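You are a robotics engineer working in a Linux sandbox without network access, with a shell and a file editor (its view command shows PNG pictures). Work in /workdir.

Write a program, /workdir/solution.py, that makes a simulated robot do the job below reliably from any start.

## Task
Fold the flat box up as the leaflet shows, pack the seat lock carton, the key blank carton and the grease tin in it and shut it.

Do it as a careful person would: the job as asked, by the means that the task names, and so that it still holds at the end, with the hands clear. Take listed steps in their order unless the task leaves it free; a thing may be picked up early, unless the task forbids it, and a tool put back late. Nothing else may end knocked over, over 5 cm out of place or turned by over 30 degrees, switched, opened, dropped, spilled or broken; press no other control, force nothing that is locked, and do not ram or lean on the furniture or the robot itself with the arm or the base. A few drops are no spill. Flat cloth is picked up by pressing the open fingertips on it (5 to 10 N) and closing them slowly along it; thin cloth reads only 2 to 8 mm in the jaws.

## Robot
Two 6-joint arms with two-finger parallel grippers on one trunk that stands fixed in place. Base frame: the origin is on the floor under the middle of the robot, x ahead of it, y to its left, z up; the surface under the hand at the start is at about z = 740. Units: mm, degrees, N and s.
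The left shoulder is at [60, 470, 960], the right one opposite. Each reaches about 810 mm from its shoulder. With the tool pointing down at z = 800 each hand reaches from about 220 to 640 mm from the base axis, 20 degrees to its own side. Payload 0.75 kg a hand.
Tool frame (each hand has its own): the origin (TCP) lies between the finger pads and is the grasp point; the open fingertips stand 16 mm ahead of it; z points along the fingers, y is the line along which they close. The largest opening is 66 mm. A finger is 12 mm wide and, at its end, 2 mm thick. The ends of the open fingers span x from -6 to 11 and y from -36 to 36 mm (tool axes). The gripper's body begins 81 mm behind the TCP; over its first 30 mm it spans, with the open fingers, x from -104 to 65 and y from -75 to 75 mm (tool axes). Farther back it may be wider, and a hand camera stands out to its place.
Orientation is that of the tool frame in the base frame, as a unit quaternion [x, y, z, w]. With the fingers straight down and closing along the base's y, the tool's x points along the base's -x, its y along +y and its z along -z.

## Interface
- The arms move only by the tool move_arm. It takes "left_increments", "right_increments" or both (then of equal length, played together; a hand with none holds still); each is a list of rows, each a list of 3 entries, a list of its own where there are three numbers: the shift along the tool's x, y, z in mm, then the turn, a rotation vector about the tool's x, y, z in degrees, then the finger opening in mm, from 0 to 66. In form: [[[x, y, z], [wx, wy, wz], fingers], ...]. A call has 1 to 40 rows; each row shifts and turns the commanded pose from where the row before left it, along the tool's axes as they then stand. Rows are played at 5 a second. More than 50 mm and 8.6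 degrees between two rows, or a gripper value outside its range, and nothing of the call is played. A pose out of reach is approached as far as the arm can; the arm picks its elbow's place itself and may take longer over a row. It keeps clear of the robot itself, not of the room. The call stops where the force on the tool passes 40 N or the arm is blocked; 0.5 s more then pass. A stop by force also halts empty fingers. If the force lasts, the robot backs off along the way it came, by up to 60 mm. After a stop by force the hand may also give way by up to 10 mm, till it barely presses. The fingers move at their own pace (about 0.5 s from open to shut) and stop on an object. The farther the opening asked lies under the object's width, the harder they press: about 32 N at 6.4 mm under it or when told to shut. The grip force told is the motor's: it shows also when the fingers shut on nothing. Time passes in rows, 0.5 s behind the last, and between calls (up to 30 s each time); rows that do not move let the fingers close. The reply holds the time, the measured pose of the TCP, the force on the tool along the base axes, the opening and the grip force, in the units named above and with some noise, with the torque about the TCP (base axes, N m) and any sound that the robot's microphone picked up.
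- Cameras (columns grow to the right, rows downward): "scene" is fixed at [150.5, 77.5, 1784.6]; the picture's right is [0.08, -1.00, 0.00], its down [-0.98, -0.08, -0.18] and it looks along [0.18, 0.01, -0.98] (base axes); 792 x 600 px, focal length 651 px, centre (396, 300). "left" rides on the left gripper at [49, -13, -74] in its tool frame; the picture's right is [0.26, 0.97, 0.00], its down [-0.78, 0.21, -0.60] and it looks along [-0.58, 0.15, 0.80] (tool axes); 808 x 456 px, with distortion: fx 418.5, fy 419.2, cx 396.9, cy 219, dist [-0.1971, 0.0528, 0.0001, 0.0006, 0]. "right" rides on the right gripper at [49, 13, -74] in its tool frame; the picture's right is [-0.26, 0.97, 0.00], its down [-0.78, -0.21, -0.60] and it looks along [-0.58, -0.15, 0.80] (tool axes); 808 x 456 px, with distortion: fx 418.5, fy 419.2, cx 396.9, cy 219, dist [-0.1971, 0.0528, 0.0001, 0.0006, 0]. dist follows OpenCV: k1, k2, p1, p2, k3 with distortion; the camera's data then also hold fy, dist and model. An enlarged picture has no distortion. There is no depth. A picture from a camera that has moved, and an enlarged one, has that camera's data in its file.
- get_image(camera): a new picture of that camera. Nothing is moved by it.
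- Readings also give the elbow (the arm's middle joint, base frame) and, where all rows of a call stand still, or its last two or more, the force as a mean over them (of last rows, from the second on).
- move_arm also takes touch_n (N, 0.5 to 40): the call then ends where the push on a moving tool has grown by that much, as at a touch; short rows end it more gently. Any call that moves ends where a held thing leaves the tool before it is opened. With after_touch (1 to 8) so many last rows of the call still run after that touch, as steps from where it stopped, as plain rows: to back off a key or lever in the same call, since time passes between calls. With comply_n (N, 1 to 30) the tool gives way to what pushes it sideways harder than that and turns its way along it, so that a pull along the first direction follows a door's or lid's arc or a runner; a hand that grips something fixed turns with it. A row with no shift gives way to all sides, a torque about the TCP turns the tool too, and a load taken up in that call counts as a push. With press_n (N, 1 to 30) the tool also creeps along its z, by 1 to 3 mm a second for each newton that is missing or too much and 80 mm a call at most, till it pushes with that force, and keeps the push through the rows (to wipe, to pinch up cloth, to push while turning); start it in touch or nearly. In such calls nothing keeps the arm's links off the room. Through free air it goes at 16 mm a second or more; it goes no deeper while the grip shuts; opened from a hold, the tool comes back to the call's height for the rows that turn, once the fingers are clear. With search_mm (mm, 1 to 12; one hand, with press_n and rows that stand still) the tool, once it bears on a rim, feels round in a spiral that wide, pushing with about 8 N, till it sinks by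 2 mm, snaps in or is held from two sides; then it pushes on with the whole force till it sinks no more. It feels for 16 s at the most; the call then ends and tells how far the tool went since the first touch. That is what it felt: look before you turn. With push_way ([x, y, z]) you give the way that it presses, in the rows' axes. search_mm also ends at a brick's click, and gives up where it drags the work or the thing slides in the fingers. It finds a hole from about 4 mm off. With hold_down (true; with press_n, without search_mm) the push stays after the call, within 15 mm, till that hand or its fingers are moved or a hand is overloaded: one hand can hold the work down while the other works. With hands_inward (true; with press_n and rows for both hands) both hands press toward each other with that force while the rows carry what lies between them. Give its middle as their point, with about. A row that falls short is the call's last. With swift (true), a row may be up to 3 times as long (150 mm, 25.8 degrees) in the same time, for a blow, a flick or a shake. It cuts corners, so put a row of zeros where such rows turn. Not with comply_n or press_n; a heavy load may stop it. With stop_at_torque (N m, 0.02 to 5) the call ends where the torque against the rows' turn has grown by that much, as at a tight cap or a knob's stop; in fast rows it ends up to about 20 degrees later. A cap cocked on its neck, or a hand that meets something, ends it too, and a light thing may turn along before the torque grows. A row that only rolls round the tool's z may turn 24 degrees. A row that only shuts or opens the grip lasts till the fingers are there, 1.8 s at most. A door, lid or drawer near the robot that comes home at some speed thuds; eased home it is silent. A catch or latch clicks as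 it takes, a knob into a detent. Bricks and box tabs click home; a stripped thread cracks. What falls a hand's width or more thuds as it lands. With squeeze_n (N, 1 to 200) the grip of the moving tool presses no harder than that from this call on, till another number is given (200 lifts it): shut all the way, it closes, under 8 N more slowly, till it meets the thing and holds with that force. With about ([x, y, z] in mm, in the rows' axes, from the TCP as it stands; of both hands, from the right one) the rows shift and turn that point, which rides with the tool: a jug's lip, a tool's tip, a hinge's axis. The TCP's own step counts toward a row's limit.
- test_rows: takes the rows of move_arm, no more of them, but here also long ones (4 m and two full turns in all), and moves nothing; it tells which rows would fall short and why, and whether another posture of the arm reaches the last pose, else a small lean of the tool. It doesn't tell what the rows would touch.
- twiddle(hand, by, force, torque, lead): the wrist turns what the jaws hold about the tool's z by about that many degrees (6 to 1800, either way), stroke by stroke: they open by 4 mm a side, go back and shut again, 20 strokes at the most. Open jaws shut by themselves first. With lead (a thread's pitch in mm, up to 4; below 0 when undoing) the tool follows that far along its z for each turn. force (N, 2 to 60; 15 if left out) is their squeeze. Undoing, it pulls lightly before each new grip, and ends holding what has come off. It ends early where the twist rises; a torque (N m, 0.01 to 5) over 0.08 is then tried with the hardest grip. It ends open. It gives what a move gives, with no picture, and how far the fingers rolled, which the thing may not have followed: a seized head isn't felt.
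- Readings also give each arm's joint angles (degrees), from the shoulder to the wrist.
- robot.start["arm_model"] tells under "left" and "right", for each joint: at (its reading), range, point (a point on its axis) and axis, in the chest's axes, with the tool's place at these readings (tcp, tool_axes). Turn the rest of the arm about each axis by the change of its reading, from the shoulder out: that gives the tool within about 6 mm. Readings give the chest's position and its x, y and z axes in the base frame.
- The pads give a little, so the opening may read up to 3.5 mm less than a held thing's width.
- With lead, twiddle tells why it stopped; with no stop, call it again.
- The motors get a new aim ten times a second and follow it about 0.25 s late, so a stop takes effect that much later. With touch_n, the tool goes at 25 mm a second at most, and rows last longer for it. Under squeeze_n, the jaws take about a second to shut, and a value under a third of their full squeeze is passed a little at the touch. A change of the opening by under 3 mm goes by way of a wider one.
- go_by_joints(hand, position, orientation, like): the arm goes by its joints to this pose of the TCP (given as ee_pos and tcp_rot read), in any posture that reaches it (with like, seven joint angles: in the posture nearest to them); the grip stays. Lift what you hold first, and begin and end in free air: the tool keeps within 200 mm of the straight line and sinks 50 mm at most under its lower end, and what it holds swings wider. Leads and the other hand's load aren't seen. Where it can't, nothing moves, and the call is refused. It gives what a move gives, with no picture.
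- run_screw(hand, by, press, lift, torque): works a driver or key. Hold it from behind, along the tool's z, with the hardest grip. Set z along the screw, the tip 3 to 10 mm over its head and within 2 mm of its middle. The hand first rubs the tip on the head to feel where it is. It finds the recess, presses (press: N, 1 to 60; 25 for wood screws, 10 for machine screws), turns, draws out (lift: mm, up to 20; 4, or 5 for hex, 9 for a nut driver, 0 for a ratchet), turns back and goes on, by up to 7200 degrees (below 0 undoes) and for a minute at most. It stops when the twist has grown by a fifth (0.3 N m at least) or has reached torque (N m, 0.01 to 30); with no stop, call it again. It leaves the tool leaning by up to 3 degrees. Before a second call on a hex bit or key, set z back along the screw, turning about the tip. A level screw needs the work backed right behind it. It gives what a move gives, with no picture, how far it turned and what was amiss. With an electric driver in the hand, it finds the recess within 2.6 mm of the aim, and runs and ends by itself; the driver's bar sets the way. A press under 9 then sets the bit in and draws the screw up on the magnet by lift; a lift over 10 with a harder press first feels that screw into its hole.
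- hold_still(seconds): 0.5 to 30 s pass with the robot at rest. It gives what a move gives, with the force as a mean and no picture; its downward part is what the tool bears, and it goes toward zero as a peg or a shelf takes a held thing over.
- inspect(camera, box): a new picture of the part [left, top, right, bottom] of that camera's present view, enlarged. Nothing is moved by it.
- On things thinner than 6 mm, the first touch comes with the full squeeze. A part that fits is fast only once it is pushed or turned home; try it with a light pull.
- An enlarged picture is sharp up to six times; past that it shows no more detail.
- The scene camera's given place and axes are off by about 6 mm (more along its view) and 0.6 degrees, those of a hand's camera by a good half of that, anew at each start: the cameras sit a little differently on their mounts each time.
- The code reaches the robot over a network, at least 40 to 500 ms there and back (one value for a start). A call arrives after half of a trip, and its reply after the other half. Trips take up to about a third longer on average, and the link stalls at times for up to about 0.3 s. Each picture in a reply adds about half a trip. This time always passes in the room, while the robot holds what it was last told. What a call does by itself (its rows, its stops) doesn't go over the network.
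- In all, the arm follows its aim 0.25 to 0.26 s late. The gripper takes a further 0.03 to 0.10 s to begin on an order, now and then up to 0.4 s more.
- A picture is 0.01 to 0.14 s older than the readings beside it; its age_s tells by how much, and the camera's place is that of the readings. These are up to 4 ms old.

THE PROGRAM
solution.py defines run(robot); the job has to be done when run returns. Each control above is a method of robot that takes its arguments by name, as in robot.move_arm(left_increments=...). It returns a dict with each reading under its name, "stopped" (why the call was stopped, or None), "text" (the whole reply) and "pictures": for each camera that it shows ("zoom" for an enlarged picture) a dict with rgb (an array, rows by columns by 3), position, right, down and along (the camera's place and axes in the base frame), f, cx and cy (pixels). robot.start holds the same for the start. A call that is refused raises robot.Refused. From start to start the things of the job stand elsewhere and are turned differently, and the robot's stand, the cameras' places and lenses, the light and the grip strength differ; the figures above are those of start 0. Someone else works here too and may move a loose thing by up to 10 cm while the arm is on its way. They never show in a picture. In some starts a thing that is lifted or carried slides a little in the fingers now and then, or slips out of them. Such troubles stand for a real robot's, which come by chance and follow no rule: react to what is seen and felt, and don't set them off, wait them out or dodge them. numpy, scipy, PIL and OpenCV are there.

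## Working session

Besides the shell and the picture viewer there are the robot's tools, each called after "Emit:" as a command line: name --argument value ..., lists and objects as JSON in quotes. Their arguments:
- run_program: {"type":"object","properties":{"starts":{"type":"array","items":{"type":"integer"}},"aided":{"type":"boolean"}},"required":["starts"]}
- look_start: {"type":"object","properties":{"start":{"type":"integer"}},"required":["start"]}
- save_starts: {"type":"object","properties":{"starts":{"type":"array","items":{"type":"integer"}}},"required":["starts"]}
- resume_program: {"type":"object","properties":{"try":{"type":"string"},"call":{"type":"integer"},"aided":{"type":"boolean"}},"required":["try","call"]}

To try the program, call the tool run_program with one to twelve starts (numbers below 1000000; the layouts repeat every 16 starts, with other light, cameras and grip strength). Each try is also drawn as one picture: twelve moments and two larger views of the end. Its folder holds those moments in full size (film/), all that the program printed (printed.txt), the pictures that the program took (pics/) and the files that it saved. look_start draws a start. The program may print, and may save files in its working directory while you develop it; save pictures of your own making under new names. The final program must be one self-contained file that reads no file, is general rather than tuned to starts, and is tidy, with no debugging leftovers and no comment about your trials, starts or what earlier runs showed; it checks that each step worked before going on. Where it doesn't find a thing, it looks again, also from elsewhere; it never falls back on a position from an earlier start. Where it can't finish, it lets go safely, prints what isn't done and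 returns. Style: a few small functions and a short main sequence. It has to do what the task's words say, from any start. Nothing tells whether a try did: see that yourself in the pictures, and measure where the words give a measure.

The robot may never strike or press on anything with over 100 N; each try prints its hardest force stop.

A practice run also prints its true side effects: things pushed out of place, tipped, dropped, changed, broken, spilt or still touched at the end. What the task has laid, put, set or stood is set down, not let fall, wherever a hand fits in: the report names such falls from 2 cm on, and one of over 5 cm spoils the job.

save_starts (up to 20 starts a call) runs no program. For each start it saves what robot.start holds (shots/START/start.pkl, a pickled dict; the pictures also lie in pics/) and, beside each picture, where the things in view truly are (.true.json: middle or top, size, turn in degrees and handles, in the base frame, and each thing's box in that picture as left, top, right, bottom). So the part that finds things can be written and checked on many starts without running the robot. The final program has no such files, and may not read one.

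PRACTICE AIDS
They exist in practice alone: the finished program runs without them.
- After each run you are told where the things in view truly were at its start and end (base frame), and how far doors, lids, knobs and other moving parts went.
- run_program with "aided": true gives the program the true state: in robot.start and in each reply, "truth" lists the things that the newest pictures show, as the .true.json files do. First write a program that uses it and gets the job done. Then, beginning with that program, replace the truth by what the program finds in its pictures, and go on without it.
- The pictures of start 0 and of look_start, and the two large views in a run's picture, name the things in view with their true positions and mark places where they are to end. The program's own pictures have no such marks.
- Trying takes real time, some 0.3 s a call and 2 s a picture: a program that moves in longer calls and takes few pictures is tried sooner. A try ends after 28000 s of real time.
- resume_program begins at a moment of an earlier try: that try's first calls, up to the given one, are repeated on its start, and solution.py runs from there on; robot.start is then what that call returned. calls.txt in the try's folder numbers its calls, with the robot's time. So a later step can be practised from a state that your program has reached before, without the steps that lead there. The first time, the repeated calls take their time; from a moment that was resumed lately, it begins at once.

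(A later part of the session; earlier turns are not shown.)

```bash
cd /workdir && cp -r src src_090 && ./build final && python3 -c "import solution" && awk 'length>120' solution.py; cp solution.py final_090.py; wc solution.py; diff final_087.py final_090.py
```

```text
 1742 10988 85348 solution.py
72a73,77
>     @property
>     def up(self):
>         """The most upward direction in which the fingers slide off what lies between them."""
>         return unit(Z - self.axes[2, 1] * self.axes[:, 1])
> 
272c277
<     def travel(self, arm, way, height=130, carrying=False):
---
>     def travel(self, arm, way, height=130, carrying=False, up=Z):
274,275c279,280
<         self.glide({arm: route(arm.way, way, height)}, carrying)
<         self.glide({arm: line(arm.way, way.moved(12 * Z), 20) + [way.moved(5 * Z), way]}, carrying)
---
>         self.glide({arm: route(arm.way, way.moved(40 * (up - Z)), height)}, carrying)
>         self.glide({arm: line(arm.way, way.moved(12 * up), 20) + [way.moved(5 * up), way]}, carrying)
637c642
<     """One of the things to pack; where it is, its place is the middle of its underside."""
---
>     """One of the things to pack. Its place lies under its middle, as low as its lowest corner."""
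642a648
>     tilt: tuple = (0, 0, 0)  # a level rotation vector
645a652
>         """Whether it looks round from above."""
647a655,662
>     @property
>     def on_edge(self):
>         return self.size[2] > self.size[1]
> 
>     @property
>     def middle(self):
>         return self.corners().mean(0)
> 
649,651c664,668
<         ring = np.transpose(cos_sin(np.arange(0, 360, 15))) if self.round else product((-1, 1), repeat=2)
<         corners = np.array([(x / 2, y / 2, z) for x, y in ring for z in (0, 1)]) * self.size
<         return corners @ turn(self.yaw * Z).T + self.place
---
>         cylinder = self.size[0] in self.size[1:]
>         ring = np.transpose(cos_sin(np.arange(0, 360, 15))) if cylinder else product((-1, 1), repeat=2)
>         corners = np.array([(x, face, y) if self.on_edge else (x, y, face) for x, y in ring for face in (-1, 1)])
>         corners = corners * self.size / 2 @ (turn(self.tilt) @ turn(self.yaw * Z)).T
>         return corners - corners[:, 2].min() * Z + self.place
658,660c675,678
< def find_item(view, item):
<     """The item as it best fits the largest patch of its colour within reach, or None."""
<     mask = cv2.morphologyEx(np.uint8(view.goods[item.colour]), cv2.MORPH_OPEN, disc(0.7 / view.pixel))
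---
> def find_item(view, item, upset=False):
>     """The item as it best fits the largest patch of its colour, or None. If upset, it may be tilted or on edge."""
>     length, width, height = sorted(item.size, reverse=True)
>     mask = cv2.morphologyEx(np.uint8(view.goods[item.colour]), cv2.MORPH_OPEN, disc(1.1 / view.pixel))
663c681
<     grounds = [np.float32(view.camera.on_plane(patch, TABLE + item.size[2] / 2)[:, :2]) for patch in patches]
---
>     grounds = [np.float32(view.camera.on_plane(patch, TABLE + height / 2)[:, :2]) for patch in patches]
665c683
<     if max(areas, default=0) < 0.3 * item.size[0] * item.size[1]:
---
>     if max(areas, default=0) < 0.3 * length * width:
671,672c689,693
<     def beyond(values):
<         outline = view.camera.project(item._replace(place=values[:3], yaw=values[3]).corners())
---
>     def posed(values, size):
>         return item._replace(size=size, place=values[:3], yaw=values[3], tilt=(*values[5:], 0, 0, 0)[:3])
> 
>     def beyond(values, size):
>         outline = view.camera.project(posed(values, size).corners())
675c696
<     def misses(values):
---
>     def misses(values, size):
677c698
<         gaps = beyond(values)
---
>         gaps = beyond(values, size)
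679c700
<         return np.r_[gaps, (values[2] - TABLE) / 3, values[4] - 0.7]
---
>         return np.r_[gaps, (values[2] - TABLE) / 3, values[4] - 0.7, values[5:] / 25]
681,684c702,708
<     fit = min((least_squares(misses, [*middle, TABLE, yaw, 0], loss="soft_l1") for yaw in (slant, slant + 90)),
<               key=lambda fit: fit.cost)
<     agrees = np.mean(abs(beyond(fit.x)) < 1 + view.pixel) > 0.55 and beyond(fit.x).min() > -5
<     return item._replace(place=fit.x[:3], yaw=fit.x[3]) if agrees else None
---
>     flat, on_edge = (length, width, height), (length, height, width)
>     upsets = list(product((flat, on_edge), 20 * np.transpose(cos_sin(slant + np.arange(0, 360, 90)))))
>     fits = [(least_squares(misses, [*middle, TABLE, yaw, 0, *tilt], loss="soft_l1", args=[size]), size)
>             for size, tilt in [(flat, ())] + upsets * upset for yaw in (slant, slant + 90)]
>     fit, size = min(fits, key=lambda found: (found[0].cost + 4) * len(found[0].x) ** 2)  # a tilt must fit far better
>     gaps = beyond(fit.x, size)
>     return posed(fit.x, size) if np.mean(abs(gaps) < 1 + view.pixel) > 0.55 and gaps.min() > -5 else None
944c968
<     found, views = dict.fromkeys(items), job.survey()
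---
>     found, views, survey = dict.fromkeys(items), [], job.survey()
949,952c973
<     while not all(found.values()):
<         view = next(views, None)
<         if not view:
<             raise Unfinished(" and ".join(f"the {item.name}" for item in items if not found[item]) + " cannot be found")
---
>     while not all(found.values()) and (view := next(survey, None)):
954c975,985
<     return list(found.values())
---
>         views.append(view)
>     return [seen or search_upset(job, item, views) for item, seen in found.items()]
> 
> 
> def search_upset(job, item, views):
>     """Roughly where an item is that nowhere lies flat."""
>     job.packed.discard(item.name)
>     for view in (*views, job.inside_view()):
>         if seen := find_item(view, item, upset=True):
>             return seen._replace(size=item.size)
>     raise Unfinished(f"the {item.name} cannot be found")
959,960c990,991
<     axes = turn(yaw * Z) @ turn(lean * Y) @ DOWN
<     return Way(item.place + item.size[2] / 2 * Z - axes @ (TIP - 4 * Z), axes, min(66, item.size[1] + 24))
---
>     axes = turn(item.tilt) @ turn(yaw * Z) @ turn(lean * Y) @ DOWN
>     return Way(item.middle - axes @ (TIP - 4 * Z), axes, min(66, item.size[1] + 24))
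968c999
< def carry_height(job, start, end):
---
> def carry_height(job, item, start, end):
973c1004
<     return rim[near, 2].max(initial=TABLE + 25) - TABLE + 36
---
>     return rim[near, 2].max(initial=TABLE + 25) - TABLE + item.middle[2] - item.place[2] + 26
982a1014,1030
> def meets_card(box, way):
>     """Whether raised card stands between or under the fingers, so that they would take it along or press on it."""
>     rim = box.rim()[0]
>     x, y, z = ((rim[rim[:, 2] > TABLE + 12] - way.place) @ way.axes - TIP).T
>     return ((abs(x) < 13) & (abs(y) < way.width / 2 + 4 - 0.3 * z) & (z < 2)).any()
> 
> 
> def grasps(box, item, lean):
>     """The ways of gripping an item clear of the card. In or near the box the fingers open less."""
>     for yaw in range(0, 360, 30) if item.round else (item.yaw, item.yaw + 180):
>         way = grasp_way(item, yaw, lean)
>         if box.holds(item.place) or meets_card(box, way):
>             way = way._replace(width=item.size[1] + 10)
>         if not meets_card(box, way):
>             yield way
> 
> 
986d1033
<     yaws = range(0, 360, 30) if item.round else (item.yaw, item.yaw + 180)
990,991c1037,1038
<         for arm, goal, yaw, flip in product(job.arms, goals, yaws, (0, 180)):
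<             start, end = grasp_way(item, yaw, lean), grasp_way(goal, goal.yaw + flip, lean)
---
>         ends = [grasp_way(goal, goal.yaw + flip, lean) for goal in goals for flip in (0, 180)]
>         for arm, start, end in product(job.arms, grasps(job.box, item, lean), ends):
994c1041
<                          route(start, end, carry_height(job, start, end)) + [end, end.at_least(job.headroom())])
---
>                          route(start, end, carry_height(job, item, start, end)) + [end, end.at_least(job.headroom())])
1008c1055
<     job.go(arm, way.moved(70 * Z)._replace(width=item.size[1] + 5), 18)
---
>     job.go(arm, way.moved(70 * way.up)._replace(width=item.size[1] + 5), 18)
1011,1012c1058,1059
< def transfer(job, item, goals):
<     """Has a close look at an item and moves it to one of some goals. If it cannot get there, it is put back."""
---
> def close_in(job, item, goals):
>     """Plans a transfer and checks it with the hand's camera, till the item is where the plan has it."""
1017a1065
>         job.send({other: waiting(other)[0] for other in job.arms if other is not arm})
1019,1020c1067,1068
<         seen = find_item(job.shoot(arm), item)
<         if not seen:
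---
>         seen = find_item(job.shoot(arm), item, upset=True)
>         if not seen or item.on_edge > seen.on_edge:
1021a1070,1072
>         if seen.on_edge > item.on_edge:
>             put_aside(job, seen, PACK_Y)
>             raise Setback(f"the {item.name} stood on edge and had to be laid flat")
1023,1030c1074,1086
<         shift, item = seen.place - item.place, seen
<         if np.linalg.norm(shift) < 10 and abs(swing) < 8:
<             break
<     else:
<         raise Setback(f"the {item.name} does not lie still")
<     opening = item.size[1] + 10 if job.box.holds(item.place) else start.width
<     start = Way(start.place + shift, turn(swing * Z) @ start.axes, opening)
<     job.travel(arm, start, start.place[2] - TABLE + 40)
---
>         change = turn(seen.tilt) @ turn(swing * Z) @ turn(item.tilt).T
>         start = Way(seen.middle + change @ (start.place - item.middle), change @ start.axes, start.width)
>         alike = np.linalg.norm(seen.middle - item.middle) < 10 and np.linalg.norm(turn_vector(change)) < 10
>         if alike and not meets_card(job.box, start):
>             return seen, arm, start, end
>         item = seen
>     raise Setback(f"the {item.name} does not lie still")
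> 
> 
> def transfer(job, item, goals):
>     """Moves an item to one of some goals. If it cannot get there, it is put back."""
>     item, arm, start, end = close_in(job, item, goals)
>     job.travel(arm, start, start.place[2] - TABLE + 40, up=start.up)
1032c1088
<     if not held or off_centre(job.shoot(arm), item, np.cross(start.axes[:, 1], Z)) > 10:
---
>     if not held or off_centre(job.shoot(arm), item, np.cross(start.axes[:, 1], turn(item.tilt) @ Z)) > 10:
1034a1091
>     height = carry_height(job, item, start, end)
1036c1093
<         set_down(job, arm, item, end, carry_height(job, start, end))
---
>         set_down(job, arm, item, end, height)
1039c1096
<             set_down(job, arm, item, start, carry_height(job, start, end))
---
>             set_down(job, arm, item, start, height)
1074c1131
<     """Some places for an item on bare table, off the work area, as near the middle as they come."""
---
>     """Some places for an item on bare table, off the work area. One on edge is set down so tilted that it lies down."""
1076c1133
<     room = np.ones(((item.size[0] + 24) // 4, (item.size[1] + 36) // 4), np.uint8)
---
>     room = np.ones(((item.size[0] + 24) // 4, (max(item.size[1:]) + 36) // 4), np.uint8)
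1081c1138,1139
<     return [item._replace(place=place, yaw=0.0) for place in places[order[:40:13]]]
---
>     return [item._replace(place=place, yaw=0.0, tilt=roll * X)
>             for place in places[order[:40:13]] for roll in ((-40, 40) if item.on_edge else (0,))]
1630c1688
<     return item._replace(place=job.box.origin + job.box.axes @ (x, y, CARD), yaw=job.box["yaw"] + yaw)
---
>     return item._replace(place=job.box.origin + job.box.axes @ (x, y, CARD), yaw=job.box["yaw"] + yaw, tilt=ZERO)
```

Emit:
run_program --starts '[224,225,226,227,228,229,230,231,232,233,234,235]'

```text
start 224: the program ran to its end; ended at 995 s after 585 calls; force stops 0; side effects: none; picture: runs/090_start224/film.png
truly, at the start (base frame, mm): flat box middle [374.0, 86.0, 741.0], turned 9.0 degrees; seat lock carton middle [328.0, -274.0, 751.0], turned -96.0 degrees; flat box inside top [374.0, 88.0, 743.0], turned 9.0 degrees; key blank carton middle [487.0, -122.0, 749.0], turned 166.0 degrees; grease tin middle [358.0, 450.0, 750.0], turned -23.0 degrees; flat box right lid wing middle [438.0, 282.0, 741.0], turned to 0.0 degrees (shut 90.0, open 0.0); flat box right back ear middle [463.0, 194.0, 741.0], turned to 0.0 degrees (shut 90.0, open 0.0); flat box lid middle [345.0, 264.0, 741.0], turned to 0.0 degrees (shut 90.0, open 0.0); flat box lid flap middle [332.0, 346.0, 741.0], turned to 0.0 degrees (shut 90.0, open 0.0); flat box back wall middle [359.0, 178.0, 741.0], turned to -0.0 degrees (shut 90.0, open 0.0); flat box right side middle [478.0, 103.0, 741.0], turned to -0.0 degrees (shut 90.0, open 0.0); flat box left lid wing middle [251.0, 252.0, 741.0], turned to 0.0 degrees (shut 90.0, open 0.0); flat box left front ear middle [285.0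, -24.0, 741.0], turned to -0.0 degrees (shut 90.0, open 0.0); flat box left back ear middle [256.0, 161.0, 741.0], turned to 0.0 degrees (shut 90.0, open 0.0); box leaflet middle [670.0, 75.0, 873.0], turned -90.0 degrees; flat box inner wall middle [397.0, -58.0, 741.0], turned to 0.0 degrees (shut 90.0, open 0.0)
truly, at the end (base frame, mm): flat box middle [387.0, -123.0, 741.0], turned 0.0 degrees; flat box inside top [387.0, -121.0, 743.0], turned 0.0 degrees; flat box wall top middle [388.0, -189.0, 788.0], turned to 91.5 degrees (shut 90.0, open 0.0)
truly, parts that move: flat box right lid wing turns from 90 (shut) to 0 (open) degrees: 0 at the start, 0 to 172 on the way, 91 at the end; flat box right back ear turns from 90 (shut) to 0 (open) degrees: 0 at the start, -1.3 to 172 on the way, 89.6 at the end; flat box lid turns from 90 (shut) to 0 (open) degrees: 0 at the start, -0.8 to 92.6 on the way, 92.6 at the end; flat box lid flap turns from 90 (shut) to 0 (open) degrees: 0 at the start, 0 to 117 on the way, 87 at the end; flat box back wall turns from 90 (shut) to 0 (open) degrees: -0 at the start, -0.6 to 90.6 on the way, 87.3 at the end; flat box right side turns from 90 (shut) to 0 (open) degrees: -0 at the start, -0 to 134.8 on the way, 89.4 at the end; flat box left lid wing turns from 90 (shut) to 0 (open) degrees: 0 at the start, 0 to 172 on the way, 90.6 at the end; flat box left front ear turns from 90 (shut) to 0 (open) degrees: -0 at the start, -7.5 to 141.9 on the way, 89.6 at the end
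The box is folded, packed and shut.

start 225: the program ran to its end; ended at 989 s after 574 calls; force stops 0; side effects: none; picture: runs/090_start225/film.png
truly, at the start (base frame, mm): flat box middle [426.0, -125.0, 741.0], turned 18.0 degrees; seat lock carton middle [430.0, -390.0, 751.0], turned 62.0 degrees; flat box inside top [425.0, -124.0, 743.0], turned 18.0 degrees; key blank carton middle [536.0, -360.0, 749.0], turned 70.0 degrees; grease tin middle [473.0, 241.0, 750.0], turned -93.0 degrees; flat box inner wall middle [470.0, -265.0, 741.0], turned to 0.0 degrees (shut 90.0, open 0.0); flat box left front ear middle [354.0, -248.0, 741.0], turned to -0.0 degrees (shut 90.0, open 0.0); flat box wall top middle [462.0, -239.0, 741.0], turned to -0.0 degrees (shut 90.0, open 0.0); flat box front wall middle [454.0, -214.0, 741.0], turned to -0.0 degrees (shut 90.0, open 0.0); flat box left side middle [326.0, -157.0, 741.0], turned to 0.0 degrees (shut 90.0, open 0.0); flat box right front ear middle [555.0, -184.0, 741.0], turned to -0.0 degrees (shut 90.0, open 0.0); flat box left lid wing middle [280.0, 21.0, 741.0], turned to 0.0 degrees (shut 90.0, open 0.0); flat box lid middle [371.0, 46.0, 741.0], turned to -0.0 degrees (shut 90.0, open 0.0); flat box lid flap middle [346.0, 125.0, 741.0], turned to 0.0 degrees (shut 90.0, open 0.0); flat box left back ear middle [298.0, -69.0, 741.0], turned to 0.0 degrees (shut 90.0, open 0.0); flat box back wall middle [398.0, -37.0, 741.0], turned to -0.0 degrees (shut 90.0, open 0.0)
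truly, at the end (base frame, mm): flat box middle [385.0, -124.0, 741.0], turned 0.0 degrees; flat box inside top [385.0, -122.0, 743.0], turned 0.0 degrees; flat box wall top middle [385.0, -190.0, 788.0], turned to 90.7 degrees (shut 90.0, open 0.0)
truly, parts that move: flat box inner wall turns from 90 (shut) to 0 (open) degrees: 0 at the start, -0.2 to 98.6 on the way, 88.4 at the end; flat box left front ear turns from 90 (shut) to 0 (open) degrees: -0 at the start, -10 to 143 on the way, 89.6 at the end; flat box wall top turns from 90 (shut) to 0 (open) degrees: -0 at the start, -0 to 110.8 on the way, 90.7 at the end; flat box front wall turns from 90 (shut) to 0 (open) degrees: -0 at the start, -0 to 96.3 on the way, 89.4 at the end; flat box left side turns from 90 (shut) to 0 (open) degrees: 0 at the start, 0 to 140.4 on the way, 89.6 at the end; flat box right front ear turns from 90 (shut) to 0 (open) degrees: -0 at the start, -1.3 to 142.9 on the way, 89.6 at the end; flat box left lid wing turns from 90 (shut) to 0 (open) degrees: 0 at the start, 0 to 172 on the way, 91.4 at the end; flat box lid turns from 90 (shut) to 0 (open) degrees: -0 at the start, -0.6 to 92.4 on the way, 92.4 at the end
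Putting the grease tin aside: missed the grease tin
The box is folded, packed and shut.

start 226: the program ran to its end; ended at 968 s after 558 calls; force stops 0; side effects: none; picture: runs/090_start226/film.png
truly, at the start (base frame, mm): flat box middle [489.0, -12.0, 741.0], turned -8.0 degrees; seat lock carton middle [318.0, -81.0, 751.0], turned -90.0 degrees; flat box inside top [489.0, -10.0, 743.0], turned -8.0 degrees; key blank carton middle [385.0, -316.0, 749.0], turned -42.0 degrees; grease tin middle [425.0, 429.0, 750.0], turned -164.0 degrees; flat box left front ear middle [372.0, -92.0, 741.0], turned to -0.0 degrees (shut 90.0, open 0.0); flat box left lid wing middle [420.0, 183.0, 741.0], turned to 0.0 degrees (shut 90.0, open 0.0); flat box left back ear middle [397.0, 94.0, 741.0], turned to 0.0 degrees (shut 90.0, open 0.0); flat box inner wall middle [469.0, -157.0, 741.0], turned to 0.0 degrees (shut 90.0, open 0.0); flat box wall top middle [473.0, -130.0, 741.0], turned to -0.0 degrees (shut 90.0, open 0.0); flat box left side middle [385.0, 2.0, 741.0], turned to -0.0 degrees (shut 90.0, open 0.0); flat box front wall middle [476.0, -104.0, 741.0], turned to -0.0 degrees (shut 90.0, open 0.0); flat box lid middle [513.0, 167.0, 741.0], turned to -0.0 degrees (shut 90.0, open 0.0); flat box lid flap middle [524.0, 249.0, 741.0], turned to 0.0 degrees (shut 90.0, open 0.0); flat box back wall middle [501.0, 80.0, 741.0], turned to -0.0 degrees (shut 90.0, open 0.0); flat box right lid wing middle [607.0, 157.0, 741.0], turned to 0.0 degrees (shut 90.0, open 0.0)
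truly, at the end (base frame, mm): flat box middle [388.0, -119.0, 741.0], turned 0.0 degrees; flat box inside top [388.0, -118.0, 743.0], turned 0.0 degrees; flat box wall top middle [388.0, -185.0, 788.0], turned to 90.8 degrees (shut 90.0, open 0.0)
truly, parts that move: flat box left front ear turns from 90 (shut) to 0 (open) degrees: -0 at the start, -5.4 to 141 on the way, 89.6 at the end; flat box left lid wing turns from 90 (shut) to 0 (open) degrees: 0 at the start, 0 to 172 on the way, 91 at the end; flat box left back ear turns from 90 (shut) to 0 (open) degrees: 0 at the start, -5.4 to 172 on the way, 89.9 at the end; flat box inner wall turns from 90 (shut) to 0 (open) degrees: 0 at the start, 0 to 110 on the way, 88.3 at the end; flat box wall top turns from 90 (shut) to 0 (open) degrees: -0 at the start, -0 to 110.1 on the way, 90.8 at the end; flat box left side turns from 90 (shut) to 0 (open) degrees: -0 at the start, -0.1 to 137.9 on the way, 89.6 at the end; flat box front wall turns from 90 (shut) to 0 (open) degrees: -0 at the start, -0 to 97.3 on the way, 89.4 at the end; flat box lid turns from 90 (shut) to 0 (open) degrees: -0 at the start, -0.8 to 92.8 on the way, 92.8 at the end
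The box is folded, packed and shut.

start 227: the program ran to its end; ended at 941 s after 563 calls; force stops 0; side effects: none; picture: runs/090_start227/film.png
truly, at the start (base frame, mm): flat box middle [321.0, -175.0, 741.0], turned 22.0 degrees; seat lock carton middle [345.0, -441.0, 751.0], turned -65.0 degrees; flat box inside top [321.0, -173.0, 743.0], turned 22.0 degrees; key blank carton middle [498.0, -306.0, 749.0], turned -10.0 degrees; grease tin middle [380.0, 153.0, 750.0], turned -76.0 degrees; flat box lid middle [253.0, -8.0, 741.0], turned to -0.0 degrees (shut 90.0, open 0.0); flat box right lid wing middle [340.0, 31.0, 741.0], turned to 0.0 degrees (shut 90.0, open 0.0); flat box back wall middle [286.0, -89.0, 741.0], turned to -0.0 degrees (shut 90.0, open 0.0); flat box right back ear middle [384.0, -49.0, 741.0], turned to 0.0 degrees (shut 90.0, open 0.0); flat box lid flap middle [222.0, 69.0, 741.0], turned to 0.0 degrees (shut 90.0, open 0.0); flat box left lid wing middle [164.0, -41.0, 741.0], turned to 0.0 degrees (shut 90.0, open 0.0); flat box inner wall middle [377.0, -310.0, 741.0], turned to 0.0 degrees (shut 90.0, open 0.0); flat box wall top middle [367.0, -285.0, 741.0], turned to -0.0 degrees (shut 90.0, open 0.0); flat box left back ear middle [189.0, -129.0, 741.0], turned to 0.0 degrees (shut 90.0, open 0.0); flat box front wall middle [356.0, -260.0, 741.0], turned to -0.0 degrees (shut 90.0, open 0.0); flat box left front ear middle [260.0, -302.0, 741.0], turned to -0.0 degrees (shut 90.0, open 0.0)
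truly, at the end (base frame, mm): flat box middle [385.0, -124.0, 741.0], turned 0.0 degrees; flat box inside top [385.0, -122.0, 743.0], turned 0.0 degrees; flat box wall top middle [386.0, -190.0, 789.0], turned to 90.4 degrees (shut 90.0, open 0.0)
truly, parts that move: flat box lid turns from 90 (shut) to 0 (open) degrees: -0 at the start, -1 to 92.5 on the way, 92.5 at the end; flat box right lid wing turns from 90 (shut) to 0 (open) degrees: 0 at the start, 0 to 172 on the way, 90.7 at the end; flat box back wall turns from 90 (shut) to 0 (open) degrees: -0 at the start, -0.6 to 90.6 on the way, 89.6 at the end; flat box right back ear turns from 90 (shut) to 0 (open) degrees: 0 at the start, -1.5 to 172 on the way, 89.5 at the end; flat box lid flap turns from 90 (shut) to 0 (open) degrees: 0 at the start, 0 to 111.6 on the way, 87.6 at the end; flat box left lid wing turns from 90 (shut) to 0 (open) degrees: 0 at the start, 0 to 172 on the way, 90.8 at the end; flat box inner wall turns from 90 (shut) to 0 (open) degrees: 0 at the start, -3.2 to 108.4 on the way, 88.7 at the end; flat box wall top turns from 90 (shut) to 0 (open) degrees: -0 at the start, -0 to 106.9 on the way, 90.4 at the end
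The box is folded, packed and shut.

start 228: the program ran to its end; ended at 1065 s after 580 calls; force stops 0; side effects: none; picture: runs/090_start228/film.png
truly, at the start (base frame, mm): flat box middle [469.0, 28.0, 741.0], turned 172.0 degrees; seat lock carton middle [511.0, -390.0, 751.0], turned 124.0 degrees; flat box inside top [469.0, 26.0, 743.0], turned 172.0 degrees; key blank carton middle [295.0, -505.0, 749.0], turned -92.0 degrees; grease tin middle [436.0, 266.0, 750.0], turned 140.0 degrees; flat box right lid wing middle [350.0, -140.0, 741.0], turned to 0.0 degrees (shut 90.0, open 0.0); flat box lid flap middle [433.0, -232.0, 741.0], turned to 0.0 degrees (shut 90.0, open 0.0); flat box lid middle [444.0, -150.0, 741.0], turned to 0.0 degrees (shut 90.0, open 0.0); flat box right back ear middle [352.0, -49.0, 741.0], turned to 0.0 degrees (shut 90.0, open 0.0); flat box right side middle [365.0, 43.0, 741.0], turned to -0.0 degrees (shut 90.0, open 0.0); flat box right front ear middle [378.0, 137.0, 741.0], turned to -0.0 degrees (shut 90.0, open 0.0); flat box back wall middle [456.0, -64.0, 741.0], turned to -0.0 degrees (shut 90.0, open 0.0); flat box left lid wing middle [537.0, -166.0, 741.0], turned to 0.0 degrees (shut 90.0, open 0.0); flat box left back ear middle [560.0, -78.0, 741.0], turned to 0.0 degrees (shut 90.0, open 0.0); flat box front wall middle [482.0, 120.0, 741.0], turned to -0.0 degrees (shut 90.0, open 0.0); flat box wall top middle [486.0, 147.0, 741.0], turned to -0.0 degrees (shut 90.0, open 0.0)
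truly, at the end (base frame, mm): flat box middle [386.0, 120.0, 741.0], turned 179.0 degrees; flat box inside top [386.0, 118.0, 743.0], turned 179.0 degrees
truly, parts that move: flat box right lid wing turns from 90 (shut) to 0 (open) degrees: 0 at the start, 0 to 172 on the way, 91.3 at the end; flat box lid flap turns from 90 (shut) to 0 (open) degrees: 0 at the start, 0 to 119.4 on the way, 87.5 at the end; flat box lid turns from 90 (shut) to 0 (open) degrees: 0 at the start, -0.6 to 92.7 on the way, 92.7 at the end; flat box right back ear turns from 90 (shut) to 0 (open) degrees: 0 at the start, -6 to 172 on the way, 89.7 at the end; flat box right side turns from 90 (shut) to 0 (open) degrees: -0 at the start, -0 to 138.1 on the way, 89.5 at the end; flat box right front ear turns from 90 (shut) to 0 (open) degrees: -0 at the start, -6 to 140.8 on the way, 89.6 at the end; flat box back wall turns from 90 (shut) to 0 (open) degrees: -0 at the start, -0.6 to 90.5 on the way, 90.2 at the end; flat box left lid wing turns from 90 (shut) to 0 (open) degrees: 0 at the start, 0 to 172 on the way, 91.1 at the end
The box is folded, packed and shut.

start 229: the program ran to its end; ended at 963 s after 560 calls; force stops 0; side effects: none; picture: runs/090_start229/film.png
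truly, at the start (base frame, mm): flat box middle [475.0, 20.0, 741.0], turned -14.0 degrees; seat lock carton middle [442.0, -217.0, 751.0], turned -175.0 degrees; flat box inside top [475.0, 22.0, 743.0], turned -14.0 degrees; key blank carton middle [463.0, -324.0, 749.0], turned -7.0 degrees; grease tin middle [669.0, 398.0, 750.0], turned 157.0 degrees; flat box left back ear middle [395.0, 135.0, 741.0], turned to 0.0 degrees (shut 90.0, open 0.0); flat box left lid wing middle [428.0, 221.0, 741.0], turned to 0.0 degrees (shut 90.0, open 0.0); flat box left side middle [373.0, 46.0, 741.0], turned to -0.0 degrees (shut 90.0, open 0.0); flat box back wall middle [497.0, 110.0, 741.0], turned to -0.0 degrees (shut 90.0, open 0.0); flat box lid middle [519.0, 195.0, 741.0], turned to -0.0 degrees (shut 90.0, open 0.0); flat box left front ear middle [350.0, -46.0, 741.0], turned to -0.0 degrees (shut 90.0, open 0.0); flat box inner wall middle [439.0, -122.0, 741.0], turned to 0.0 degrees (shut 90.0, open 0.0); flat box lid flap middle [539.0, 275.0, 741.0], turned to 0.0 degrees (shut 90.0, open 0.0); flat box wall top middle [445.0, -96.0, 741.0], turned to -0.0 degrees (shut 90.0, open 0.0); flat box front wall middle [452.0, -70.0, 741.0], turned to -0.0 degrees (shut 90.0, open 0.0); flat box right back ear middle [599.0, 84.0, 741.0], turned to 0.0 degrees (shut 90.0, open 0.0)
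truly, at the end (base frame, mm): flat box middle [390.0, -125.0, 741.0], turned 0.0 degrees; flat box inside top [390.0, -123.0, 743.0], turned 0.0 degrees; flat box wall top middle [390.0, -191.0, 788.0], turned to 90.9 degrees (shut 90.0, open 0.0)
truly, parts that move: flat box left back ear turns from 90 (shut) to 0 (open) degrees: 0 at the start, -9.5 to 172 on the way, 91.2 at the end; flat box left lid wing turns from 90 (shut) to 0 (open) degrees: 0 at the start, 0 to 172 on the way, 90.9 at the end; flat box left side turns from 90 (shut) to 0 (open) degrees: -0 at the start, -0.3 to 140 on the way, 89.6 at the end; flat box back wall turns from 90 (shut) to 0 (open) degrees: -0 at the start, -0.6 to 90.6 on the way, 87.5 at the end; flat box lid turns from 90 (shut) to 0 (open) degrees: -0 at the start, -0.6 to 92.8 on the way, 92.8 at the end; flat box left front ear turns from 90 (shut) to 0 (open) degrees: -0 at the start, -9.5 to 144.3 on the way, 89.6 at the end; flat box inner wall turns from 90 (shut) to 0 (open) degrees: 0 at the start, 0 to 109.2 on the way, 88.2 at the end; flat box lid flap turns from 90 (shut) to 0 (open) degrees: 0 at the start, 0 to 117 on the way, 86.8 at the end
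Putting the seat lock carton aside: missed the seat lock carton
The box is folded, packed and shut.

start 230: the program ran to its end; ended at 1084 s after 564 calls; force stops 0; side effects: none; picture: runs/090_start230/film.png
truly, at the start (base frame, mm): flat box middle [356.0, 26.0, 741.0], turned -11.0 degrees; seat lock carton middle [364.0, -203.0, 751.0], turned 169.0 degrees; flat box inside top [357.0, 27.0, 743.0], turned -11.0 degrees; key blank carton middle [348.0, -367.0, 749.0], turned -113.0 degrees; grease tin middle [467.0, 358.0, 750.0], turned 173.0 degrees; flat box inner wall middle [328.0, -118.0, 741.0], turned to 0.0 degrees (shut 90.0, open 0.0); flat box wall top middle [333.0, -92.0, 741.0], turned to -0.0 degrees (shut 90.0, open 0.0); flat box front wall middle [339.0, -65.0, 741.0], turned to -0.0 degrees (shut 90.0, open 0.0); flat box left front ear middle [235.0, -47.0, 741.0], turned to -0.0 degrees (shut 90.0, open 0.0); flat box right front ear middle [441.0, -88.0, 741.0], turned to -0.0 degrees (shut 90.0, open 0.0); flat box left side middle [253.0, 46.0, 741.0], turned to -0.0 degrees (shut 90.0, open 0.0); flat box left back ear middle [271.0, 136.0, 741.0], turned to 0.0 degrees (shut 90.0, open 0.0); flat box back wall middle [374.0, 117.0, 741.0], turned to -0.0 degrees (shut 90.0, open 0.0); flat box right side middle [460.0, 5.0, 741.0], turned to -0.0 degrees (shut 90.0, open 0.0); flat box left lid wing middle [299.0, 224.0, 741.0], turned to 0.0 degrees (shut 90.0, open 0.0); flat box lid middle [391.0, 203.0, 741.0], turned to 0.0 degrees (shut 90.0, open 0.0)
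truly, at the end (base frame, mm): flat box middle [386.0, -121.0, 741.0], turned 1.0 degrees; flat box wall top middle [387.0, -188.0, 788.0], turned to 90.9 degrees (shut 90.0, open 0.0)
truly, parts that move: flat box inner wall turns from 90 (shut) to 0 (open) degrees: 0 at the start, -0.7 to 108.4 on the way, 88.2 at the end; flat box wall top turns from 90 (shut) to 0 (open) degrees: -0 at the start, -0 to 109.1 on the way, 90.9 at the end; flat box front wall turns from 90 (shut) to 0 (open) degrees: -0 at the start, -0 to 96.5 on the way, 89.4 at the end; flat box left front ear turns from 90 (shut) to 0 (open) degrees: -0 at the start, -7.9 to 142.8 on the way, 89.6 at the end; flat box right front ear turns from 90 (shut) to 0 (open) degrees: -0 at the start, -1.4 to 140.6 on the way, 89.6 at the end; flat box left side turns from 90 (shut) to 0 (open) degrees: -0 at the start, -0 to 139.2 on the way, 89.3 at the end; flat box left back ear turns from 90 (shut) to 0 (open) degrees: 0 at the start, -7.9 to 172 on the way, 89.4 at the end; flat box back wall turns from 90 (shut) to 0 (open) degrees: -0 at the start, -1.1 to 90.7 on the way, 87.2 at the end
Packing: missed the seat lock carton
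The box is folded, packed and shut.

start 231: the program ran to its end; ended at 1557 s after 816 calls; force stops 1, the hardest at 40 N; side effects: none; picture: runs/090_start231/film.png
truly, at the start (base frame, mm): flat box middle [390.0, -153.0, 741.0], turned -3.0 degrees; seat lock carton middle [603.0, -414.0, 751.0], turned -55.0 degrees; flat box inside top [390.0, -152.0, 743.0], turned -3.0 degrees; key blank carton middle [385.0, -519.0, 749.0], turned 137.0 degrees; grease tin middle [312.0, 196.0, 750.0], turned -135.0 degrees; flat box lid middle [398.0, 27.0, 741.0], turned to 0.0 degrees (shut 90.0, open 0.0); flat box left lid wing middle [303.0, 34.0, 741.0], turned to 0.0 degrees (shut 90.0, open 0.0); flat box back wall middle [394.0, -61.0, 741.0], turned to -0.0 degrees (shut 90.0, open 0.0); flat box left back ear middle [289.0, -57.0, 741.0], turned to 0.0 degrees (shut 90.0, open 0.0); flat box lid flap middle [401.0, 109.0, 741.0], turned to 0.0 degrees (shut 90.0, open 0.0); flat box right lid wing middle [492.0, 25.0, 741.0], turned to 0.0 degrees (shut 90.0, open 0.0); flat box left side middle [285.0, -149.0, 741.0], turned to -0.0 degrees (shut 90.0, open 0.0); flat box right back ear middle [499.0, -66.0, 741.0], turned to 0.0 degrees (shut 90.0, open 0.0); flat box right side middle [495.0, -158.0, 741.0], turned to -0.0 degrees (shut 90.0, open 0.0); flat box front wall middle [386.0, -246.0, 741.0], turned to -0.0 degrees (shut 90.0, open 0.0); flat box left front ear middle [281.0, -244.0, 741.0], turned to -0.0 degrees (shut 90.0, open 0.0)
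truly, at the end (base frame, mm): flat box middle [382.0, -118.0, 741.0], turned 0.0 degrees; flat box wall top middle [383.0, -184.0, 789.0], turned to 89.8 degrees (shut 90.0, open 0.0)
truly, parts that move: flat box lid turns from 90 (shut) to 0 (open) degrees: 0 at the start, -0.7 to 92.2 on the way, 92.1 at the end; flat box left lid wing turns from 90 (shut) to 0 (open) degrees: 0 at the start, 0 to 172 on the way, 91 at the end; flat box back wall turns from 90 (shut) to 0 (open) degrees: -0 at the start, -0.6 to 90.6 on the way, 87.3 at the end; flat box left back ear turns from 90 (shut) to 0 (open) degrees: 0 at the start, -9.1 to 172 on the way, 90 at the end; flat box lid flap turns from 90 (shut) to 0 (open) degrees: 0 at the start, 0 to 123.8 on the way, 87.4 at the end; flat box right lid wing turns from 90 (shut) to 0 (open) degrees: 0 at the start, 0 to 172 on the way, 91 at the end; flat box left side turns from 90 (shut) to 0 (open) degrees: -0 at the start, -0 to 139.9 on the way, 89.6 at the end; flat box right back ear turns from 90 (shut) to 0 (open) degrees: 0 at the start, -0.8 to 172 on the way, 90 at the end
Putting the grease tin aside: the grease tin is gone
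Putting the grease tin aside: the grease tin is gone
Putting the grease tin aside: the grease tin is gone
Putting the grease tin aside: the grease tin is gone
Putting the grease tin aside: the grease tin is gone
Folding the front: stopped in row 21 (right hand): the force on the tool passed its limit at 40 N (the readings are from after the stop); the commanded pose is now the measured one
Packing: the key blank carton is gone
The box is folded, packed and shut.

start 232: the program ran to its end; ended at 1195 s after 628 calls; force stops 0; side effects: none; picture: runs/090_start232/film.png
truly, at the start (base frame, mm): flat box middle [412.0, -2.0, 741.0], turned 19.0 degrees; seat lock carton middle [446.0, -297.0, 751.0], turned -120.0 degrees; flat box inside top [411.0, 0.0, 743.0], turned 19.0 degrees; key blank carton middle [338.0, -325.0, 749.0], turned 176.0 degrees; grease tin middle [439.0, 394.0, 750.0], turned -37.0 degrees; flat box left front ear middle [344.0, -126.0, 741.0], turned to -0.0 degrees (shut 90.0, open 0.0); flat box inner wall middle [460.0, -139.0, 741.0], turned to 0.0 degrees (shut 90.0, open 0.0); flat box wall top middle [451.0, -114.0, 741.0], turned to -0.0 degrees (shut 90.0, open 0.0); flat box front wall middle [442.0, -89.0, 741.0], turned to -0.0 degrees (shut 90.0, open 0.0); flat box left back ear middle [282.0, 51.0, 741.0], turned to 0.0 degrees (shut 90.0, open 0.0); flat box left side middle [312.0, -36.0, 741.0], turned to -0.0 degrees (shut 90.0, open 0.0); flat box left lid wing middle [262.0, 140.0, 741.0], turned to 0.0 degrees (shut 90.0, open 0.0); flat box back wall middle [381.0, 86.0, 741.0], turned to -0.0 degrees (shut 90.0, open 0.0); flat box lid middle [352.0, 169.0, 741.0], turned to 0.0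 degrees (shut 90.0, open 0.0); flat box right front ear middle [542.0, -56.0, 741.0], turned to -0.0 degrees (shut 90.0, open 0.0); flat box lid flap middle [324.0, 247.0, 741.0], turned to 0.0 degrees (shut 90.0, open 0.0)
truly, at the end (base frame, mm): flat box middle [392.0, -117.0, 741.0], turned 1.0 degrees; grease tin middle [360.0, -132.0, 753.0], turned -36.0 degrees; flat box wall top middle [393.0, -183.0, 789.0], turned to 90.1 degrees (shut 90.0, open 0.0)
truly, parts that move: flat box left front ear turns from 90 (shut) to 0 (open) degrees: -0 at the start, -7.8 to 142.5 on the way, 89.6 at the end; flat box inner wall turns from 90 (shut) to 0 (open) degrees: 0 at the start, 0 to 108.7 on the way, 89 at the end; flat box wall top turns from 90 (shut) to 0 (open) degrees: -0 at the start, -0 to 104.5 on the way, 90.1 at the end; flat box front wall turns from 90 (shut) to 0 (open) degrees: -0 at the start, -0 to 98.4 on the way, 89.4 at the end; flat box left back ear turns from 90 (shut) to 0 (open) degrees: 0 at the start, -7.8 to 172 on the way, 90.5 at the end; flat box left side turns from 90 (shut) to 0 (open) degrees: -0 at the start, -0 to 139.2 on the way, 89.5 at the end; flat box left lid wing turns from 90 (shut) to 0 (open) degrees: 0 at the start, 0 to 172 on the way, 91.3 at the end; flat box back wall turns from 90 (shut) to 0 (open) degrees: -0 at the start, -0.6 to 90.6 on the way, 87.4 at the end
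The box is folded, packed and shut.

start 233: the program ran to its end; ended at 1107 s after 563 calls; force stops 0; side effects: none; picture: runs/090_start233/film.png
truly, at the start (base frame, mm): flat box middle [440.0, -122.0, 741.0], turned 13.0 degrees; seat lock carton middle [590.0, -270.0, 751.0], turned -80.0 degrees; flat box inside top [439.0, -121.0, 743.0], turned 13.0 degrees; key blank carton middle [385.0, -378.0, 749.0], turned -115.0 degrees; grease tin middle [398.0, 342.0, 750.0], turned -51.0 degrees; flat box left lid wing middle [307.0, 35.0, 741.0], turned to 0.0 degrees (shut 90.0, open 0.0); flat box lid middle [400.0, 53.0, 741.0], turned to -0.0 degrees (shut 90.0, open 0.0); flat box left back ear middle [317.0, -56.0, 741.0], turned to 0.0 degrees (shut 90.0, open 0.0); flat box back wall middle [419.0, -32.0, 741.0], turned to -0.0 degrees (shut 90.0, open 0.0); flat box lid flap middle [382.0, 134.0, 741.0], turned to 0.0 degrees (shut 90.0, open 0.0); flat box right lid wing middle [492.0, 77.0, 741.0], turned to 0.0 degrees (shut 90.0, open 0.0); flat box inner wall middle [472.0, -265.0, 741.0], turned to 0.0 degrees (shut 90.0, open 0.0); flat box left side middle [337.0, -146.0, 741.0], turned to -0.0 degrees (shut 90.0, open 0.0); flat box right back ear middle [522.0, -9.0, 741.0], turned to 0.0 degrees (shut 90.0, open 0.0); flat box wall top middle [466.0, -239.0, 741.0], turned to -0.0 degrees (shut 90.0, open 0.0); flat box left front ear middle [358.0, -238.0, 741.0], turned to -0.0 degrees (shut 90.0, open 0.0)
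truly, at the end (base frame, mm): flat box middle [386.0, -121.0, 741.0], turned 1.0 degrees; flat box inside top [386.0, -120.0, 743.0], turned 1.0 degrees; flat box wall top middle [387.0, -187.0, 788.0], turned to 91.6 degrees (shut 90.0, open 0.0)
truly, parts that move: flat box left lid wing turns from 90 (shut) to 0 (open) degrees: 0 at the start, 0 to 172 on the way, 91.7 at the end; flat box lid turns from 90 (shut) to 0 (open) degrees: -0 at the start, -0.6 to 93.5 on the way, 93.5 at the end; flat box left back ear turns from 90 (shut) to 0 (open) degrees: 0 at the start, -8.5 to 172 on the way, 89.4 at the end; flat box back wall turns from 90 (shut) to 0 (open) degrees: -0 at the start, -0.6 to 90.6 on the way, 87.4 at the end; flat box lid flap turns from 90 (shut) to 0 (open) degrees: 0 at the start, 0 to 115.9 on the way, 86.1 at the end; flat box right lid wing turns from 90 (shut) to 0 (open) degrees: 0 at the start, 0 to 172 on the way, 91.8 at the end; flat box inner wall turns from 90 (shut) to 0 (open) degrees: 0 at the start, 0 to 108.9 on the way, 87.5 at the end; flat box left side turns from 90 (shut) to 0 (open) degrees: -0 at the start, -0 to 139.4 on the way, 89.5 at the end
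The box is folded, packed and shut.

start 234: the program ran to its end; ended at 998 s after 609 calls; force stops 1, the hardest at 40 N; side effects: none; picture: runs/090_start234/film.png
truly, at the start (base frame, mm): flat box middle [403.0, 30.0, 741.0], turned -173.0 degrees; seat lock carton middle [513.0, -291.0, 751.0], turned 165.0 degrees; flat box inside top [403.0, 28.0, 743.0], turned -173.0 degrees; key blank carton middle [325.0, -299.0, 749.0], turned -148.0 degrees; grease tin middle [362.0, 345.0, 750.0], turned -97.0 degrees; flat box inner wall middle [385.0, 175.0, 741.0], turned to 0.0 degrees (shut 90.0, open 0.0); flat box wall top middle [389.0, 149.0, 741.0], turned to -0.0 degrees (shut 90.0, open 0.0); flat box front wall middle [392.0, 122.0, 741.0], turned to -0.0 degrees (shut 90.0, open 0.0); flat box right front ear middle [287.0, 111.0, 741.0], turned to -0.0 degrees (shut 90.0, open 0.0); flat box left front ear middle [496.0, 137.0, 741.0], turned to -0.0 degrees (shut 90.0, open 0.0); flat box right side middle [298.0, 17.0, 741.0], turned to 0.0 degrees (shut 90.0, open 0.0); flat box left side middle [507.0, 42.0, 741.0], turned to -0.0 degrees (shut 90.0, open 0.0); flat box right lid wing middle [331.0, -163.0, 741.0], turned to 0.0 degrees (shut 90.0, open 0.0); flat box right back ear middle [310.0, -74.0, 741.0], turned to 0.0 degrees (shut 90.0, open 0.0); flat box lid middle [425.0, -149.0, 741.0], turned to -0.0 degrees (shut 90.0, open 0.0); flat box back wall middle [414.0, -62.0, 741.0], turned to -0.0 degrees (shut 90.0, open 0.0)
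truly, at the end (base frame, mm): flat box middle [383.0, 118.0, 741.0], turned 179.0 degrees; flat box inside top [383.0, 116.0, 743.0], turned 179.0 degrees; flat box wall top middle [384.0, 184.0, 789.0], turned to 89.6 degrees (shut 90.0, open 0.0)
truly, parts that move: flat box inner wall turns from 90 (shut) to 0 (open) degrees: 0 at the start, 0 to 110.7 on the way, 89.5 at the end; flat box wall top turns from 90 (shut) to 0 (open) degrees: -0 at the start, -0 to 109.6 on the way, 89.6 at the end; flat box front wall turns from 90 (shut) to 0 (open) degrees: -0 at the start, -0 to 95.4 on the way, 89.4 at the end; flat box right front ear turns from 90 (shut) to 0 (open) degrees: -0 at the start, -7 to 144.2 on the way, 89.6 at the end; flat box left front ear turns from 90 (shut) to 0 (open) degrees: -0 at the start, -1.3 to 139.1 on the way, 89.6 at the end; flat box right side turns from 90 (shut) to 0 (open) degrees: 0 at the start, 0 to 138.8 on the way, 89.5 at the end; flat box left side turns from 90 (shut) to 0 (open) degrees: -0 at the start, -0 to 134.9 on the way, 89.5 at the end; flat box right lid wing turns from 90 (shut) to 0 (open) degrees: 0 at the start, 0 to 172 on the way, 90 at the end
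Folding the front: stopped in row 13 (left hand): the force on the tool passed its limit at 40 N (the readings are from after the stop); the commanded pose is now the measured one
The box is folded, packed and shut.

start 235: the program ran to its end; ended at 1119 s after 612 calls; force stops 1, the hardest at 40 N; side effects: none; picture: runs/090_start235/film.png
truly, at the start (base frame, mm): flat box middle [363.0, -42.0, 741.0], turned -4.0 degrees; seat lock carton middle [333.0, -263.0, 751.0], turned 119.0 degrees; flat box inside top [363.0, -40.0, 743.0], turned -4.0 degrees; key blank carton middle [495.0, -399.0, 749.0], turned 104.0 degrees; grease tin middle [576.0, 225.0, 750.0], turned -76.0 degrees; flat box back wall middle [370.0, 50.0, 741.0], turned to -0.0 degrees (shut 90.0, open 0.0); flat box left back ear middle [265.0, 57.0, 741.0], turned to 0.0 degrees (shut 90.0, open 0.0); flat box lid middle [376.0, 138.0, 741.0], turned to -0.0 degrees (shut 90.0, open 0.0); flat box left side middle [258.0, -34.0, 741.0], turned to -0.0 degrees (shut 90.0, open 0.0); flat box left lid wing middle [282.0, 147.0, 741.0], turned to 0.0 degrees (shut 90.0, open 0.0); flat box right back ear middle [474.0, 42.0, 741.0], turned to 0.0 degrees (shut 90.0, open 0.0); flat box right lid wing middle [471.0, 134.0, 741.0], turned to 0.0 degrees (shut 90.0, open 0.0); flat box right side middle [468.0, -50.0, 741.0], turned to -0.0 degrees (shut 90.0, open 0.0); flat box inner wall middle [353.0, -188.0, 741.0], turned to 0.0 degrees (shut 90.0, open 0.0); flat box lid flap middle [382.0, 220.0, 741.0], turned to 0.0 degrees (shut 90.0, open 0.0); flat box front wall middle [356.0, -135.0, 741.0], turned to -0.0 degrees (shut 90.0, open 0.0)
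truly, at the end (base frame, mm): flat box middle [385.0, -121.0, 741.0], turned 1.0 degrees; flat box inside top [385.0, -119.0, 743.0], turned 1.0 degrees; flat box wall top middle [386.0, -187.0, 789.0], turned to 89.8 degrees (shut 90.0, open 0.0)
truly, parts that move: flat box back wall turns from 90 (shut) to 0 (open) degrees: -0 at the start, -0.5 to 90.6 on the way, 89.1 at the end; flat box left back ear turns from 90 (shut) to 0 (open) degrees: 0 at the start, -7.5 to 172 on the way, 89.7 at the end; flat box lid turns from 90 (shut) to 0 (open) degrees: -0 at the start, -0.7 to 93.6 on the way, 93.6 at the end; flat box left side turns from 90 (shut) to 0 (open) degrees: -0 at the start, -0 to 139 on the way, 89.5 at the end; flat box left lid wing turns from 90 (shut) to 0 (open) degrees: 0 at the start, 0 to 172 on the way, 91.1 at the end; flat box right back ear turns from 90 (shut) to 0 (open) degrees: 0 at the start, -1.4 to 172 on the way, 89.8 at the end; flat box right lid wing turns from 90 (shut) to 0 (open) degrees: 0 at the start, 0 to 172 on the way, 91.2 at the end; flat box right side turns from 90 (shut) to 0 (open) degrees: -0 at the start, -0 to 134.9 on the way, 89.5 at the end
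Folding the front: stopped in row 22 (right hand): the force on the tool passed its limit at 40 N (the readings are from after the stop); the commanded pose is now the measured one
The box is folded, packed and shut.
```

```bash
cd /workdir; ls runs/090_start231 runs/090_start231/film; ls runs/090_start231/pics | wc -l; cat runs/090_start231/printed.txt
```

```text
runs/090_start231:
calls.txt
film
film.png
pics
printed.txt
solution.py

runs/090_start231/film:
00_0s.png
01_75s.png
02_149s.png
03_203s.png
04_315s.png
05_467s.png
06_648s.png
07_890s.png
08_1125s.png
09_1266s.png
10_1378s.png
11_1557s.png
452
Putting the grease tin aside: the grease tin is gone
Putting the grease tin aside: the grease tin is gone
Putting the grease tin aside: the grease tin is gone
Putting the grease tin aside: the grease tin is gone
Putting the grease tin aside: the grease tin is gone
Folding the front: stopped in row 21 (right hand): the force on the tool passed its limit at 40 N (the readings are from after the stop); the commanded pose is now the measured one
Packing: the key blank carton is gone
The box is folded, packed and shut.
```

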